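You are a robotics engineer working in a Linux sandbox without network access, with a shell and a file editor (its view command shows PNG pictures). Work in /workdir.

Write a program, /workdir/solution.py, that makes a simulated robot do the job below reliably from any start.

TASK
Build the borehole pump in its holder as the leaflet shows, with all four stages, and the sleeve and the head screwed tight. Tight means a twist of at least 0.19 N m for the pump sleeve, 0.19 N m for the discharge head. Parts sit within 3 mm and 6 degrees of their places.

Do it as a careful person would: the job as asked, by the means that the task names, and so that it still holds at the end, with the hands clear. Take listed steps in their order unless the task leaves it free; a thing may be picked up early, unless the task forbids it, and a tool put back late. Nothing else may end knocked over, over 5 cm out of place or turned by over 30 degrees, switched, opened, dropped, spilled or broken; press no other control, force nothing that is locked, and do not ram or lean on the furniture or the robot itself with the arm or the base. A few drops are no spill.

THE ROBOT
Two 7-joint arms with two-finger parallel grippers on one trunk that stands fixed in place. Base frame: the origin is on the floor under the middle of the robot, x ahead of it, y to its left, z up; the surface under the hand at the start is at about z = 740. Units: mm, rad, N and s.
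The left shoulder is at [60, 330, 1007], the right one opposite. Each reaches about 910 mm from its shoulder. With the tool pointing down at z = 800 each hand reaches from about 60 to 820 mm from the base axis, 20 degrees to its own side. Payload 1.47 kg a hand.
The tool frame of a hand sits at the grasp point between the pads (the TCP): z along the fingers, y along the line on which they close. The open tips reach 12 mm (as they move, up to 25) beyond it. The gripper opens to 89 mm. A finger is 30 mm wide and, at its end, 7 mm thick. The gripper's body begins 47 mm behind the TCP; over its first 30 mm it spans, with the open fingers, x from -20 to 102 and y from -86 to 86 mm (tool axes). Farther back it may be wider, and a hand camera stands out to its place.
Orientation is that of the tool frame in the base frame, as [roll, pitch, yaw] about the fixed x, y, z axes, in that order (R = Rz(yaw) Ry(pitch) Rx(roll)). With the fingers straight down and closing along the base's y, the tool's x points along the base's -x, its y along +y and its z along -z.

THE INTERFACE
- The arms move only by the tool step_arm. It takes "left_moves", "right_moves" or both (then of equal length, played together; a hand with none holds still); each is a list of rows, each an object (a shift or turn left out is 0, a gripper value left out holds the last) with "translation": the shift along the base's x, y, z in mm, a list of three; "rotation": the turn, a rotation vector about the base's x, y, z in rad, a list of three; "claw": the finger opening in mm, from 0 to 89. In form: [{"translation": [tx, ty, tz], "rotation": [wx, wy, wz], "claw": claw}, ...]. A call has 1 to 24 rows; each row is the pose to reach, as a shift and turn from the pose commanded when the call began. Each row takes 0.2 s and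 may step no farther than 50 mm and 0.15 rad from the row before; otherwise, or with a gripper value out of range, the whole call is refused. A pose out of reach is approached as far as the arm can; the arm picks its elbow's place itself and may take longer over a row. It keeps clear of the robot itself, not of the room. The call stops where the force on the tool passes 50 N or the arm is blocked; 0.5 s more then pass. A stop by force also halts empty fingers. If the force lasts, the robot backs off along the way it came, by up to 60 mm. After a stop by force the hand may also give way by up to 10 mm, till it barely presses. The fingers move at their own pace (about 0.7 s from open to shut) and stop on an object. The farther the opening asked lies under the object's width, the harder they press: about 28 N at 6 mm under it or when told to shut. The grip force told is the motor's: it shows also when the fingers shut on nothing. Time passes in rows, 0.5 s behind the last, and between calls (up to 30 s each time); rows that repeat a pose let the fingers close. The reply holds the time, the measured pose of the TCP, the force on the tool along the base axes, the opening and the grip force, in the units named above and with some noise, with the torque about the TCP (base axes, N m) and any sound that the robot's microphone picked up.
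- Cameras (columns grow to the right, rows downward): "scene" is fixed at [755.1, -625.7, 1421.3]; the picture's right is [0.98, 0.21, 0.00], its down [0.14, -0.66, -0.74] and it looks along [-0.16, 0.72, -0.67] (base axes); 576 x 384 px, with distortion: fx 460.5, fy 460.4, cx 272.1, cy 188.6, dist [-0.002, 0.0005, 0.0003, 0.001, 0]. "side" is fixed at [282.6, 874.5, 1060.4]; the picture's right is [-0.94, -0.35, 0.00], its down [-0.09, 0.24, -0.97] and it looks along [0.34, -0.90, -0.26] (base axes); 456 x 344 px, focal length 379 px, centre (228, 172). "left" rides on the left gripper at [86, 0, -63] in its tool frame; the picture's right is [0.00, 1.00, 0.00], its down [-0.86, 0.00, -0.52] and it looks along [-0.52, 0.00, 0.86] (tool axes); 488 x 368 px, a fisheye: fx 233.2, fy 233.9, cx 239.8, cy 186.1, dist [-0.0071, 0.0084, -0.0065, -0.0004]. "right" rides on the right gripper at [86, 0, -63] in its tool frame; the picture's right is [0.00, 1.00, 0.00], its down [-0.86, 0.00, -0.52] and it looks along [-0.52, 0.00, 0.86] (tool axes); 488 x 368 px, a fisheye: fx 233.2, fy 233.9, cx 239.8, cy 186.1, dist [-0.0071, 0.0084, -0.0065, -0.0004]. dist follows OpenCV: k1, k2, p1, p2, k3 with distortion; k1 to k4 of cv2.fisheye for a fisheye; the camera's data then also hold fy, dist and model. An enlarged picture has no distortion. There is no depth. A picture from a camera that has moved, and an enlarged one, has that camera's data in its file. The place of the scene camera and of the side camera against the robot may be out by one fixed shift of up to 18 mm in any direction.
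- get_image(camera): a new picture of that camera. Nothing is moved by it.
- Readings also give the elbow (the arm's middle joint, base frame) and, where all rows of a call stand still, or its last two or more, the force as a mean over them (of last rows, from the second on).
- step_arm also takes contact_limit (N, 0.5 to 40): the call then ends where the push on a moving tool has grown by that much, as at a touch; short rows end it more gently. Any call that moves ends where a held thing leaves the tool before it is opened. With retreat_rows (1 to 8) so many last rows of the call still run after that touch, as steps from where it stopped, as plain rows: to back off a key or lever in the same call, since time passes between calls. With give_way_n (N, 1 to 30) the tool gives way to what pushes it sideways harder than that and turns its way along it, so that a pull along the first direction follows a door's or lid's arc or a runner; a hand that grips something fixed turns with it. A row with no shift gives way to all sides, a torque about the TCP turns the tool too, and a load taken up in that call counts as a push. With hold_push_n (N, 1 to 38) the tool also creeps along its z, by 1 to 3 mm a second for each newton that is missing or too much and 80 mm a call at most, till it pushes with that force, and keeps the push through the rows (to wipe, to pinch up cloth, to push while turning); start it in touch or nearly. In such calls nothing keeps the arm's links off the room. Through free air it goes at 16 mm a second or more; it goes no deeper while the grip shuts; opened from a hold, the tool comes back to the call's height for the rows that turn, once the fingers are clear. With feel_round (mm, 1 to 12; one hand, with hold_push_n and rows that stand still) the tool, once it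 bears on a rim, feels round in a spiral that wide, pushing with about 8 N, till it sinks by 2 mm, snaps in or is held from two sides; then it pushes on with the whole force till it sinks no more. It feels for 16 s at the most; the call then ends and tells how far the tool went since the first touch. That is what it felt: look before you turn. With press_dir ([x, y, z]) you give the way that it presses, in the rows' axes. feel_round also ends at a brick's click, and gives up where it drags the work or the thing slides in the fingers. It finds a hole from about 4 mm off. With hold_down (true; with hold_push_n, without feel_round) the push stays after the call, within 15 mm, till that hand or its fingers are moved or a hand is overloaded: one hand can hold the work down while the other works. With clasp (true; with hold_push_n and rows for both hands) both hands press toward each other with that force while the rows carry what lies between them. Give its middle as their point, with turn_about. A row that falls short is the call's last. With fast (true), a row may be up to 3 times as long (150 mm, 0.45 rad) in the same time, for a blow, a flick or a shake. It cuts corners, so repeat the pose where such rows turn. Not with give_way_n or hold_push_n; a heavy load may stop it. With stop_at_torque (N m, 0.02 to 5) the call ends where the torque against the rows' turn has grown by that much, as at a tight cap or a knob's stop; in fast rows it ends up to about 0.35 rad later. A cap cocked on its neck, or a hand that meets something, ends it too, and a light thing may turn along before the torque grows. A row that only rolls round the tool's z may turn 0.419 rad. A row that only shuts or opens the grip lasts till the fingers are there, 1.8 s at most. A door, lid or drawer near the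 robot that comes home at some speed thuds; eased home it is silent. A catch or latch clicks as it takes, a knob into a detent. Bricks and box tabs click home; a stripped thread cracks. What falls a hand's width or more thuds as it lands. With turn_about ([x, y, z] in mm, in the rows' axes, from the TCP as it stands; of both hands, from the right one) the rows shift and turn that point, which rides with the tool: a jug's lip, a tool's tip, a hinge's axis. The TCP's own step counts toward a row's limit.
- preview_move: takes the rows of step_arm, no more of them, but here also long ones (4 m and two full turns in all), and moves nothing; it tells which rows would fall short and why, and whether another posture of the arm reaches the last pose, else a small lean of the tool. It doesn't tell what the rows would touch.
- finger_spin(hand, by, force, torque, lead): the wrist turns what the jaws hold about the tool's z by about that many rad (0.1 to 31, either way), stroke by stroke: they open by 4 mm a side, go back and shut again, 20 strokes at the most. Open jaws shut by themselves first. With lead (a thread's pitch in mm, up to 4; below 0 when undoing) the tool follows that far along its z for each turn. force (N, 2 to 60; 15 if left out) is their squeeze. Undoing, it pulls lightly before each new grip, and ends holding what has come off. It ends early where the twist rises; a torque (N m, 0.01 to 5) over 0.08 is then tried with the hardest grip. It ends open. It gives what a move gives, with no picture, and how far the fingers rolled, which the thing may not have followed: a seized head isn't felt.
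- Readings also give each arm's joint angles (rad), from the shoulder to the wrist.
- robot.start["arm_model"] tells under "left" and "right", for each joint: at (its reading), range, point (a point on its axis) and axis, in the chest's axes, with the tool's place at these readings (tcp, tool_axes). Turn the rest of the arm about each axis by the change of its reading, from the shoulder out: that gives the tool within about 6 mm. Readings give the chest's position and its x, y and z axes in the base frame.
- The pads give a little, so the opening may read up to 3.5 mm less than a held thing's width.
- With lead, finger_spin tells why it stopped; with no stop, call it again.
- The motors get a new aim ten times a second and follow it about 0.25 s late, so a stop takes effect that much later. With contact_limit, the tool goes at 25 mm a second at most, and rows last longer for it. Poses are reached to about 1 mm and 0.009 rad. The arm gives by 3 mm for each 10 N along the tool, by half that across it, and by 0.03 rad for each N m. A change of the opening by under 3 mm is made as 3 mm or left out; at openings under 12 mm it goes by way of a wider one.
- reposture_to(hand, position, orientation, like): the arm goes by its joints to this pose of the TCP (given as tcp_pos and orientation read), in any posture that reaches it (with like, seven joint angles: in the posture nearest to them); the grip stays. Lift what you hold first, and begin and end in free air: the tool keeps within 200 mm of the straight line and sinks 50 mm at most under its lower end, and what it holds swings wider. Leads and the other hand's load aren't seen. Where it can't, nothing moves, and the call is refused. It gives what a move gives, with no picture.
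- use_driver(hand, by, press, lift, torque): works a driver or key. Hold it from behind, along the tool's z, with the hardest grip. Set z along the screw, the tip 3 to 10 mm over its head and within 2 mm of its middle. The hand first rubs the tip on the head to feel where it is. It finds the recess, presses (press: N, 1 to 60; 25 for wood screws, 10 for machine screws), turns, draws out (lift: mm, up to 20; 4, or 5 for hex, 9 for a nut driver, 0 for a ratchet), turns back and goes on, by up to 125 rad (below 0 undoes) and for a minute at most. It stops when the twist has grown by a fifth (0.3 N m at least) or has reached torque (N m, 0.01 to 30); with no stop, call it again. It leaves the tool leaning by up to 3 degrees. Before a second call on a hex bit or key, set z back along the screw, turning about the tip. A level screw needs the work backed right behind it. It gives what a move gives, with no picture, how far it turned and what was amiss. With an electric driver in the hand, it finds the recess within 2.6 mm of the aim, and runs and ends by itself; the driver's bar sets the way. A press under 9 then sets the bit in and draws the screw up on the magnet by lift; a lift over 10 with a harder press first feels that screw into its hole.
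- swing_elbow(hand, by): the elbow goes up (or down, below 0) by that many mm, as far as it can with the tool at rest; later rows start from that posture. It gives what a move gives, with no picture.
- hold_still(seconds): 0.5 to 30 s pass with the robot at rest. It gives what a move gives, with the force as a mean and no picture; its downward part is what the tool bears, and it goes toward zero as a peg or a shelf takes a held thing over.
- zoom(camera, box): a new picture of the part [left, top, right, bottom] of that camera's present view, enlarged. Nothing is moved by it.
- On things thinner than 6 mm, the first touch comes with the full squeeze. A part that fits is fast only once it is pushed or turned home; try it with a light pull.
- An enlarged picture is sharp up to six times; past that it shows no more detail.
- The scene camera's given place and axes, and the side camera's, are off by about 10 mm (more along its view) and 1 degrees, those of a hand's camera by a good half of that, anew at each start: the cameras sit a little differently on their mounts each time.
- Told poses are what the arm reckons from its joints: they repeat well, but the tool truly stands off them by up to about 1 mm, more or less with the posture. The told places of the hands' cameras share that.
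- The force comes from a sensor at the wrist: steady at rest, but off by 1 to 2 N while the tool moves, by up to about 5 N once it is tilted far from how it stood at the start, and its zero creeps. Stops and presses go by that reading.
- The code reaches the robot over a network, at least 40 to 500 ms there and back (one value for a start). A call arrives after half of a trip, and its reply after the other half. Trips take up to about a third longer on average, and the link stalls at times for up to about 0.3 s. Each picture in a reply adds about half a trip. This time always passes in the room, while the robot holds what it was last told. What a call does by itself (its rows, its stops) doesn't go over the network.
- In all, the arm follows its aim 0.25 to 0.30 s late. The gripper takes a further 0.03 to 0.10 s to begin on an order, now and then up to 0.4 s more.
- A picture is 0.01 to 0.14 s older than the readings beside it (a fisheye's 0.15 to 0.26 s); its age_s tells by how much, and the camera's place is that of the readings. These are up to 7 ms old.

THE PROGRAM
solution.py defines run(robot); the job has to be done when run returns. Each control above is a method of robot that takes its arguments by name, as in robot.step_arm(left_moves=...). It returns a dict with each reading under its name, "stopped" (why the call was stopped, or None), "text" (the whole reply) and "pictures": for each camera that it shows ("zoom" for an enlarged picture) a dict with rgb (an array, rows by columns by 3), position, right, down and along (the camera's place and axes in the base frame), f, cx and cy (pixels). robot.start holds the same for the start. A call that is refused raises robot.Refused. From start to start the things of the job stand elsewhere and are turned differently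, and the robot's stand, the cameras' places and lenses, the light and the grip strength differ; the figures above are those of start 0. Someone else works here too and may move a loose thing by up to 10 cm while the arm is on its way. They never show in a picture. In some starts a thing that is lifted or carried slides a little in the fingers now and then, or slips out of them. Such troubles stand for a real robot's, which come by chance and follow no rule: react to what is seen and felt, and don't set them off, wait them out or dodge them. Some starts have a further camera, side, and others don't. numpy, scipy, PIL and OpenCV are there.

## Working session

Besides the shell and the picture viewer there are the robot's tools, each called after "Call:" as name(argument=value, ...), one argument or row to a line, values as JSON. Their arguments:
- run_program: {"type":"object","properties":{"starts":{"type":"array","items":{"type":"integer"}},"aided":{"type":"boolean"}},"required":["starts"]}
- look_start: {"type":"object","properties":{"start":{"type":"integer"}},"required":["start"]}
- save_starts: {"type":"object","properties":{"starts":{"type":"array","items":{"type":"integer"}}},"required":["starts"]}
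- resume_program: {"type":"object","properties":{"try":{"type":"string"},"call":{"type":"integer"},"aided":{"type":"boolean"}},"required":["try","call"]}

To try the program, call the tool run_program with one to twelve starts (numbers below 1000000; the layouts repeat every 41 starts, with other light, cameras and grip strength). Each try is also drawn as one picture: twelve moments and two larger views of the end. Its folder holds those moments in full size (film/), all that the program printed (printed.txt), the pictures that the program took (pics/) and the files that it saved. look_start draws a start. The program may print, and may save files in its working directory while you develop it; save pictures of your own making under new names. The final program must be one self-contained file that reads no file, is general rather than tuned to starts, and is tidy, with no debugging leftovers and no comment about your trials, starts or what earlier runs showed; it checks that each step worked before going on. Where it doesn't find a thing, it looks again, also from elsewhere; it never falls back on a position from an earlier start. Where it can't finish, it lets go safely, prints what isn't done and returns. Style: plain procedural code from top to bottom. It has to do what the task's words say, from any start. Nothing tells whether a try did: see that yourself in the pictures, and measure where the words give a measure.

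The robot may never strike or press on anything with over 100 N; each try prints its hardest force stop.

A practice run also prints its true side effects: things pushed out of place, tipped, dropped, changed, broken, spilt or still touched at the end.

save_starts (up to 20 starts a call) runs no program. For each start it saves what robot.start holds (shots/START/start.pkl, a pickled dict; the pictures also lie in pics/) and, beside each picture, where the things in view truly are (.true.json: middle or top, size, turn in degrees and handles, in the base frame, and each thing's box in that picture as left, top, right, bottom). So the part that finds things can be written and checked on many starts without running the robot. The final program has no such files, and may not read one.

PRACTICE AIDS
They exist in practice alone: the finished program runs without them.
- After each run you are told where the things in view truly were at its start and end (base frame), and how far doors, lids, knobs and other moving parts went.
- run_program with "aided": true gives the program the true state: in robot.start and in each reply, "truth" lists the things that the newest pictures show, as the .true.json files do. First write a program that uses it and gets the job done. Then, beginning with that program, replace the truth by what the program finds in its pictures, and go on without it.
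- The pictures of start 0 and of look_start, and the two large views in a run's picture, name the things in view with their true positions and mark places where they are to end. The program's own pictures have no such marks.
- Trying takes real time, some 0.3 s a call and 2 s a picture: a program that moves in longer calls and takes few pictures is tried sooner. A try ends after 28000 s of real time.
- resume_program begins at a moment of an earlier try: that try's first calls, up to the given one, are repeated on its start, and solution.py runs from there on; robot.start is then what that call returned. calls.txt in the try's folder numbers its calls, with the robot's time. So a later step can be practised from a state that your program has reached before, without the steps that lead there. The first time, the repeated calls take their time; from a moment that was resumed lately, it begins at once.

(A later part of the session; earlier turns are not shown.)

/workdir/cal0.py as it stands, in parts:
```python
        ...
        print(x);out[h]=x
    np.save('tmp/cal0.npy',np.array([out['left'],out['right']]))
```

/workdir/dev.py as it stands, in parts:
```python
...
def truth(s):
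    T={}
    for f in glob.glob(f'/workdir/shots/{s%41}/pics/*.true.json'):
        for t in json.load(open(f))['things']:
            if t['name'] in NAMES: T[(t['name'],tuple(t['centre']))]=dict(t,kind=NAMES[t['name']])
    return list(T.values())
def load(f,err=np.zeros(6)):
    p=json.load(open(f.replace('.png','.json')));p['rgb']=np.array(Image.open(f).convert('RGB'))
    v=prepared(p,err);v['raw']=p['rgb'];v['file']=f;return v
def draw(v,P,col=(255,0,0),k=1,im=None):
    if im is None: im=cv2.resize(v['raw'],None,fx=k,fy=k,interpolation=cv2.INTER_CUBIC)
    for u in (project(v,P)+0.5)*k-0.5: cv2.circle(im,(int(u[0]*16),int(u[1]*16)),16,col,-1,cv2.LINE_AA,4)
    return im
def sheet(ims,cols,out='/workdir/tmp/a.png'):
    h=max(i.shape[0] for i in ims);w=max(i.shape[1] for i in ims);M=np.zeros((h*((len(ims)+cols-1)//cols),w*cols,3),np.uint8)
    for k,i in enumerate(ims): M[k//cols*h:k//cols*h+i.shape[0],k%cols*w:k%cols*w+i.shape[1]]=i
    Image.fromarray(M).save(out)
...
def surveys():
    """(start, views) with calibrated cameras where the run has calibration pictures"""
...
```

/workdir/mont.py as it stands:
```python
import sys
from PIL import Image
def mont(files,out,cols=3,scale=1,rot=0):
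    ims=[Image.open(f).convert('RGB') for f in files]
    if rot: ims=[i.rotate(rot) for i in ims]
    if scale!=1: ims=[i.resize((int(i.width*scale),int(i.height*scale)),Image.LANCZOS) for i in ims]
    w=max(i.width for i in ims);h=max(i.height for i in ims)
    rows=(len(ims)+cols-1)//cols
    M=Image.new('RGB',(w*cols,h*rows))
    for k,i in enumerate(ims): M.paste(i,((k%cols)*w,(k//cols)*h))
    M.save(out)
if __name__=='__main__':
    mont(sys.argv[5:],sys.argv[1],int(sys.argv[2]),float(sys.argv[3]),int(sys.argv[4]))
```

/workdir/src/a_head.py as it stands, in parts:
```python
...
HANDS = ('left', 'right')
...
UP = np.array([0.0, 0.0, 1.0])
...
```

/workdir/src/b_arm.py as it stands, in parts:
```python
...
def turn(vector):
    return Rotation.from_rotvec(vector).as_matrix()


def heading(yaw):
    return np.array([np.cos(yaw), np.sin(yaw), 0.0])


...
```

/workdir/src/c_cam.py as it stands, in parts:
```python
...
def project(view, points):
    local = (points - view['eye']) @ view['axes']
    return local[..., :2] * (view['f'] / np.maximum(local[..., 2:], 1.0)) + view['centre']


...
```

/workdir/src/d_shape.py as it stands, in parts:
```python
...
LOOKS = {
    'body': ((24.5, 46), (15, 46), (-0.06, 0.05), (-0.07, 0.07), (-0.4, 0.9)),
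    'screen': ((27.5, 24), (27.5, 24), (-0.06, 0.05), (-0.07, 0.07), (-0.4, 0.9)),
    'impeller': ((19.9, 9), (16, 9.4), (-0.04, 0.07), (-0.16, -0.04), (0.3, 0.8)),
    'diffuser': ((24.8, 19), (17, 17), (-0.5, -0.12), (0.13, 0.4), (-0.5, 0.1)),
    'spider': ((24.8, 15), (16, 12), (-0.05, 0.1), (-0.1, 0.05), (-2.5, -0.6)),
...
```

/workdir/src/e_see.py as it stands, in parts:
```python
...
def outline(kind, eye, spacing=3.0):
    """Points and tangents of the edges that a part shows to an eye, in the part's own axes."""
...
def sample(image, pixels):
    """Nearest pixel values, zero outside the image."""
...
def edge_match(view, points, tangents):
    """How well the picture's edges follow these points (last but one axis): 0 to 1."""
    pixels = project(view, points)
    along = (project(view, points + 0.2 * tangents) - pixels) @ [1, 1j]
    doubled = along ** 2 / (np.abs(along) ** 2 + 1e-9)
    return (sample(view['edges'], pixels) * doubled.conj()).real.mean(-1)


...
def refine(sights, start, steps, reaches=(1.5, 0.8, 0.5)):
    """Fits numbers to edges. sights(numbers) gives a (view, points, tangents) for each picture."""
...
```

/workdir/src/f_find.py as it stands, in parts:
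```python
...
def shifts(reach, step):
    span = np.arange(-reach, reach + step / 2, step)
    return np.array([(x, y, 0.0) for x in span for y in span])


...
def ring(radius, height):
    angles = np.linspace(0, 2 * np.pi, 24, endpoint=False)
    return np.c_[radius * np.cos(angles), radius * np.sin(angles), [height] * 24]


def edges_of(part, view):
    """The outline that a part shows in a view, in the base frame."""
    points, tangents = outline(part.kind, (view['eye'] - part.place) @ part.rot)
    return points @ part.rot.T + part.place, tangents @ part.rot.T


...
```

```bash
cd /workdir; cat > t4.py <<'E'
from dev import *
st={k:[] for k in LOOKS}
for s,V,cal in surveys():
    for t in truth(s):
        k=t['kind']
        if k not in('screen','body','spider','head'):continue
        p=np.array([*t['centre'][:2],740.])
        for v in V:
            P,T=outline(k,v['eye']-p)
            if sample(v['free'],project(v,P+p)).min()<1: continue
            o=shifts(3,1) if cal else shifts(13,1)
            m=edge_match(v,P+p+o[:,None],T);q=p+o[m.argmax()]
            f=[]
            for r,z in ((6,12),(10,12),(6,46),(10,46)):
                c=np.log(sample(v['rgb'],project(v,q+ring(r,z)))[:,1]+10)
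                f+=[c.std()]
            if k in ('screen','body'):
                P,T=outline('body',v['eye']-p);hi=P[:,2]>70
                f+=[edge_match(v,P[hi]+q+shifts(2,1)[:,None],T[hi]).max()]
            st[k].append(f)
for k,v in st.items():
    if not v: continue
    v=np.array(v);print(k,len(v));print(' | '.join(' '.join('%.2f'%x for x in r) for r in np.percentile(v,[0,5,50,95,100],axis=0).T))
E
python3 t4.py
```

```text
body 20
0.07 0.07 0.22 0.33 0.42 | 0.10 0.14 0.30 0.42 0.54 | 0.19 0.23 0.31 0.40 0.42 | 0.10 0.14 0.28 0.37 0.41 | 0.41 0.58 0.76 0.83 0.84
screen 23
0.01 0.01 0.03 0.04 0.06 | 0.01 0.02 0.03 0.06 0.09 | 0.02 0.03 0.09 0.21 0.23 | 0.03 0.06 0.10 0.17 0.18 | -0.17 -0.14 -0.02 0.05 0.26
spider 25
0.13 0.18 0.36 0.55 0.56 | 0.04 0.06 0.20 0.37 0.55 | 0.11 0.16 0.37 0.64 0.65 | 0.22 0.23 0.47 0.65 0.91
head 20
0.08 0.12 0.29 0.66 0.84 | 0.20 0.21 0.47 0.95 0.98 | 0.02 0.06 0.15 0.34 0.54 | 0.06 0.08 0.22 0.42 0.46
```

```bash
cd /workdir; for r in 015 018 019 020 021; do echo "== $r"; sed -n '/^def run/,$p' runs/${r}_start0/solution.py | cut -c1-190; done; grep -h -i "twist\|rolled" runs/02[01]_start0/printed.txt | cut -c1-330 | head -12
```

```text
== 015
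def run(robot):
    init(robot)
    r=np.radians;h='right'
    mv(h,[570,81,1000],pose(h)[1])
    c=np.array([871,-116,769.]);u=np.array([np.sin(r(19)),-np.cos(r(19)),0])
    # tool x along -u or +u
    yaw=r(19+90)
    R=Rot.from_rotvec(u*r(38)).as_matrix()@ori(yaw);print(R[:,2])
    mv(h,[650,-200,1000],ori(yaw),claw=80)
    mv(h,c-150*R[:,2],R);zoom_at(h,c,100);print(S.r['right_joint angles'])
    mv(h,c-50*R[:,2],R)
    p=c-(tip(58)-9)*R[:,2]
    goto(h,p,R,contact_limit=8,hold=1);show(h,'down');print(S.r['right_joint angles'])
    grip(h,48,2);show(h,'grip');zoom_at(h,c,80)
    mv(h,p+[-30,0,120],R);show(h,'up');tshow('sleeve')
    q=np.array([520,-150,769.]);a=az(h,q);R2=rz(a+np.pi/2-yaw)@R
    mv(h,q+[0,0,120]+rz(a+np.pi/2-yaw)@(p-c),R2);mv(h,q+[0,0,12]+rz(a+np.pi/2-yaw)@(p-c),R2)
    lower(h,20,4);grip(h,76,2);mv(h,pose(h)[0]-100*R2[:,2],R2);zoom_at(h,q,100);tshow('sleeve')
    for yaw,el in ((np.pi,0.6),(np.pi,0.0),(np.pi/2,0.5)):
        p,R=view_pose(q,a+yaw,el,230);mv(h,p,R);zoom_at(h,q,90)
    tshow('sleeve')
== 018
def run(robot):
    init(robot)
    r=np.radians;h='right'
    c=np.array([516.3,-153,769.]);yaw=r(-68.6);u=rz(yaw)@[1,0,0]
    R=ori(yaw,r(45));g=c+24*u;p=g-8*R[:,2]
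    print('arm_model' in robot.start);mv(h,pose(h)[0]+[0,0,60],pose(h)[1]);fly(h,p-200*R[:,2]+[0,0,60],R,claw=80)
    mv(h,p-120*R[:,2],R);zoom_at(h,c,90);print(S.r['right_joint angles'])
    mv(h,p-50*R[:,2],R)
    goto(h,p,R,contact_limit=8,hold=1);show(h,'down');print(S.r['right_joint angles'])
    grip(h,48,2);show(h,'grip');zoom_at(h,c,80)
    mv(h,p+[0,0,140],R);show(h,'up');tshow('sleeve')
    R2=ori(yaw,r(-45));p2=np.array([516,-153,740+92.])-8*R2[:,2]
    mv(h,p2+[0,0,50],R2);mv(h,p2+[0,0,10],R2);call('get_image',camera=h);tshow('sleeve');print(S.r['right_joint angles'])
    lower(h,20,4);grip(h,80,2);mv(h,pose(h)[0]-100*R2[:,2],R2);zoom_at(h,[516,-153,810],100);tshow('sleeve')
    t=truth('sleeve')['centre']
    mv(h,pose(h)[0]+[0,0,80],R2);R=ori(r(200));fly(h,[t[0],t[1],1000],R);mv(h,[t[0],t[1],950],R);zoom_at(h,[t[0],t[1],850],60)
    z=876-5
    goto(h,[t[0],t[1],z],R,contact_limit=8,hold=1);grip(h,48,2);show(h,'grip')
    H=HH[h];off=z-740
    mv(h,[t[0],t[1],935+off],R);mv(h,[*H,935+off],R);call('get_image',camera=h);zoom_at(h,[*H,935],50);tshow('sleeve');print(S.r['right_joint angles'])
    for i in range(3):
        q=lower(h,min(55,pose(h)[0][2]-off-778),6);call('get_image',camera=h);tshow('sleeve')
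        if q['stopped']:break
== 019
def run(robot):
    init(robot)
    r=np.radians;h='right'
    t=truth('sleeve')['centre'];t=[515.8,-155.0]
    tl=r(15);R=ori(r(200),tl);g=np.array([t[0],t[1],876-14.]);p=g-6*R[:,2]
    mv(h,pose(h)[0]+[0,0,60],pose(h)[1]);fly(h,p+[0,0,110],R);mv(h,p+[0,0,50],R);zoom_at(h,[t[0],t[1],850],60)
    goto(h,p,R,contact_limit=8,hold=1);grip(h,48,2);show(h,'grip')
    off=R.T@(np.array([*t,740])-pose(h)[0])
    H=HH[h];R2=ori(r(220),tl)
    mv(h,np.array([*t,937])-R@off,R);mv(h,np.array([*H,937])-R2@off,R2);call('get_image',camera=h);zoom_at(h,[*H,935],50);tshow('sleeve');print(S.r['right_joint angles'])
    for i in range(4):
        z=(pose(h)[0]+R2@off)[2]
        q=lower(h,min(45,z-778),6);call('get_image',camera=h);tshow('sleeve')
        if q['stopped']:break
== 020
def run(robot):
    init(robot)
    r=np.radians;h='right';H=HH[h]
    grip(h,74,2);call('get_image',camera=h);tshow('sleeve')
    R=ori(r(220));mv(h,[*H,921],R);show(h)
    for i in range(5):
        q=call('finger_spin',hand=h,by=12,force=20,torque=0.3,lead=1.5);show(h,'spin');print(extra(q)[1:])
        call('get_image',camera=h);tshow('sleeve');tshow('body')
        if 'twist' in q['text'] : break
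== 021
def run(robot):
    init(robot)
    r=np.radians;h='right';H=HH[h]
    grip(h,48,2);twist(h,0.4,0.3);call('get_image',camera=h);tshow('sleeve');tshow('body');grip(h,74,2)
    mv(h,[*H,1000],pose(h)[1])
    R=ori(r(200));z=740+11+tip(58);fly(h,[588,-287,1000],R);mv(h,[588,-287,z+40],R,claw=76);goto(h,[588,-287,z],R,contact_limit=8,hold=1);grip(h,48,2);show(h,'grip')
    off=R.T@(np.array([588,-287,740])-pose(h)[0])
    mv(h,[588,-287,1000],R);R=ori(r(220));fly(h,np.array([*H,970])-R@off,R);mv(h,np.array([*H,935])-R@off,R);zoom_at(h,[*H,925],50)
    lower(h,30,6);zoom_at(h,[*H,925],50);tshow('head')
    for i in range(5):
        q=call('finger_spin',hand=h,by=20,force=20,torque=0.3,lead=1.5);show(h,'spin');print(extra(q)[1:])
        call('get_image',camera=h);tshow('sleeve');tshow('head')
        if 'twist' in q['text'] : break
    print(q['text']);print({k:v for k,v in q.items() if k not in('text','truth')})
    zoom_at(h,[*H,925],50)
spin t 526.8 p [569.6, 80.8, 916.8] o [-3.136, -0.009, 0.6] F [0.0, -0.4, -0.5] M [0.07, 0.0, 0.01] w 71.5 0.0 stop the twist at the wrist rose to the torque asked for
['strokes: 5', 'stopped: the twist at the wrist rose to the torque asked for']
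twist -0.069 t 530.3 p [569.9, 80.6, 916.7] o [-3.136, -0.011, 0.532] F [0.5, -0.4, -0.3] M [0.04, 0.0, -0.06] w 58.0 27.8 stop stopped in row 3 (right hand): the torque grew by the amount asked; the commanded pose is now the measured one
spin t 637.1 p [569.9, 80.9, 942.4] o [3.138, -0.009, 0.696] F [-0.5, -0.5, -0.2] M [0.06, -0.06, 0.01] w 70.8 0.1 stop the twist at the wrist rose to the torque asked for
['strokes: 2', 'stopped: the twist at the wrist rose to the torque asked for']
fingers rolled: 0.017
stopped: the twist at the wrist rose to the torque asked for
{'stopped': 'the twist at the wrist rose to the torque asked for', 'clock': 637.1, 'left_tcp_pos': [399.8, 430.0, 1029.0], 'left_orientation': [3.138, 0.0, -0.005], 'left_wrist_force': [-0.4, 0.4, 0.6], 'left_mean force': [-0.22, 0.28, 0.65], 'left_moment': [-0.06, -0.08, 0.0], 'left_grip_width': 59.6, 'left_gripper_force': 0.1,
```

```bash
cd /workdir; python3 mont.py tmp/a.png 3 1 0 runs/009_start0/pics/08{1,2,5}_zoom.png; python3 - <<'E'
from dev import *
for s in range(41):
    t=[t for t in truth(s) if t['kind']=='sleeve']
    if not t: print(s,'none');continue
    t=t[0];c=np.array(t['centre'][:2])
    d=[c-[60,330],c-[60,-330]];i=int(np.argmin(np.linalg.norm(d,axis=1)));b=np.degrees(np.arctan2(d[i][1],d[i][0]))
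    if np.linalg.norm(d[i])>690: print(s,HANDS[i],round(np.linalg.norm(d[i])),'axis vs bearing',round((t['yaw']-90-b+90)%180-90))
E
```

```text
0 right 839 axis vs bearing -86
4 right 834 axis vs bearing 67
9 right 809 axis vs bearing -28
16 left 708 axis vs bearing -85
17 left 715 axis vs bearing -2
18 right 724 axis vs bearing -34
20 left 737 axis vs bearing 18
21 right 725 axis vs bearing -27
25 right 804 axis vs bearing 57
26 left 742 axis vs bearing 70
28 right 763 axis vs bearing 7
30 right 747 axis vs bearing 44
33 right 751 axis vs bearing -80
34 right 718 axis vs bearing 69
35 right 705 axis vs bearing 54
40 right 757 axis vs bearing 6
```

View /workdir/tmp/a.png

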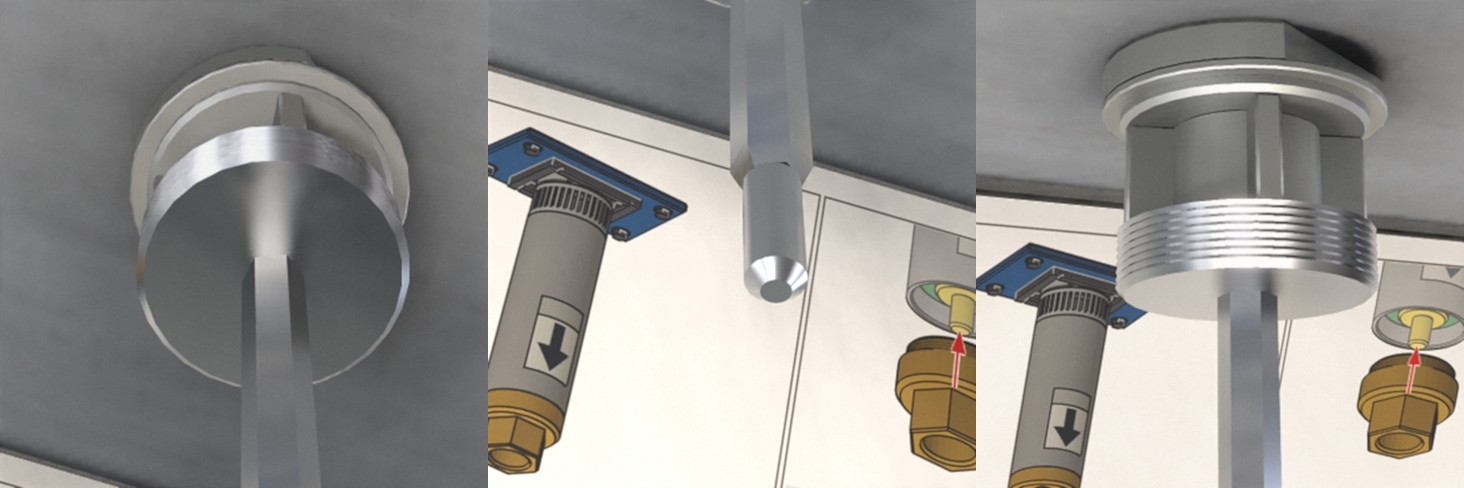

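```bash
cd /workdir; cat > t6.py <<'E'
from dev import *
cal=np.load('tmp/cal0.npy')[0][:6]
t=[t for t in truth(0) if t['kind']=='body'][0];print(t)
def lines(pairs,n=8):
    u=(np.arange(n)+.5)[:,None]/n
    return np.vstack([a+(np.array(b)-a)*u for a,b in pairs])
ims=[]
for n in (81,85):
    v=load(f'runs/009_start0/pics/{n:03d}_zoom.png',cal)
    part=SimpleNamespace(kind='body',place=np.array([*t['centre'][:2],740.]),rot=turn([0,0,np.radians(t['yaw'])]))
    P,T=edges_of(part,v);x=refine(lambda n:[(v,P+[*n,0],T)],[0,0],[1,1]);part.place+=[*x,0];print(x)
    L=[]
    for k in range(6): L.append((5.77*heading(k*np.pi/3)+46*UP,5.77*heading(k*np.pi/3)+123*UP))
    for k in range(4):
        for s in (-2,2): 
            q=turn([0,0,k*np.pi/2])@[25.2,s,0];L.append((q+13*UP,q+32*UP))
    for s in (-1,1):
        L.append(([-18.9,22*s,0],[18.9,22*s,0]))
        for e in (-1,1): L.append(([18.9*e,22*s,0],[18.9*e,22*s,8]))
    im=draw(v,lines([(np.array(a,float),b) for a,b in L])@part.rot.T+part.place,k=2);ims.append(draw(v,edges_of(part,v)[0],(0,255,0),2,im))
sheet(ims,2)
E
python3 t6.py
```

```text
{'name': 'inlet body', 'centre': [701.0, 270.0, 813.0], 'size': [58.0, 58.0, 146.0], 'yaw': 64.0, 'tilt': 0, 'foot_top_z': [740.0, 886.0], 'box': [241, 228, 273, 307], 'kind': 'body'}
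[0.66 0.9 ]
[1.73 1.32]
```

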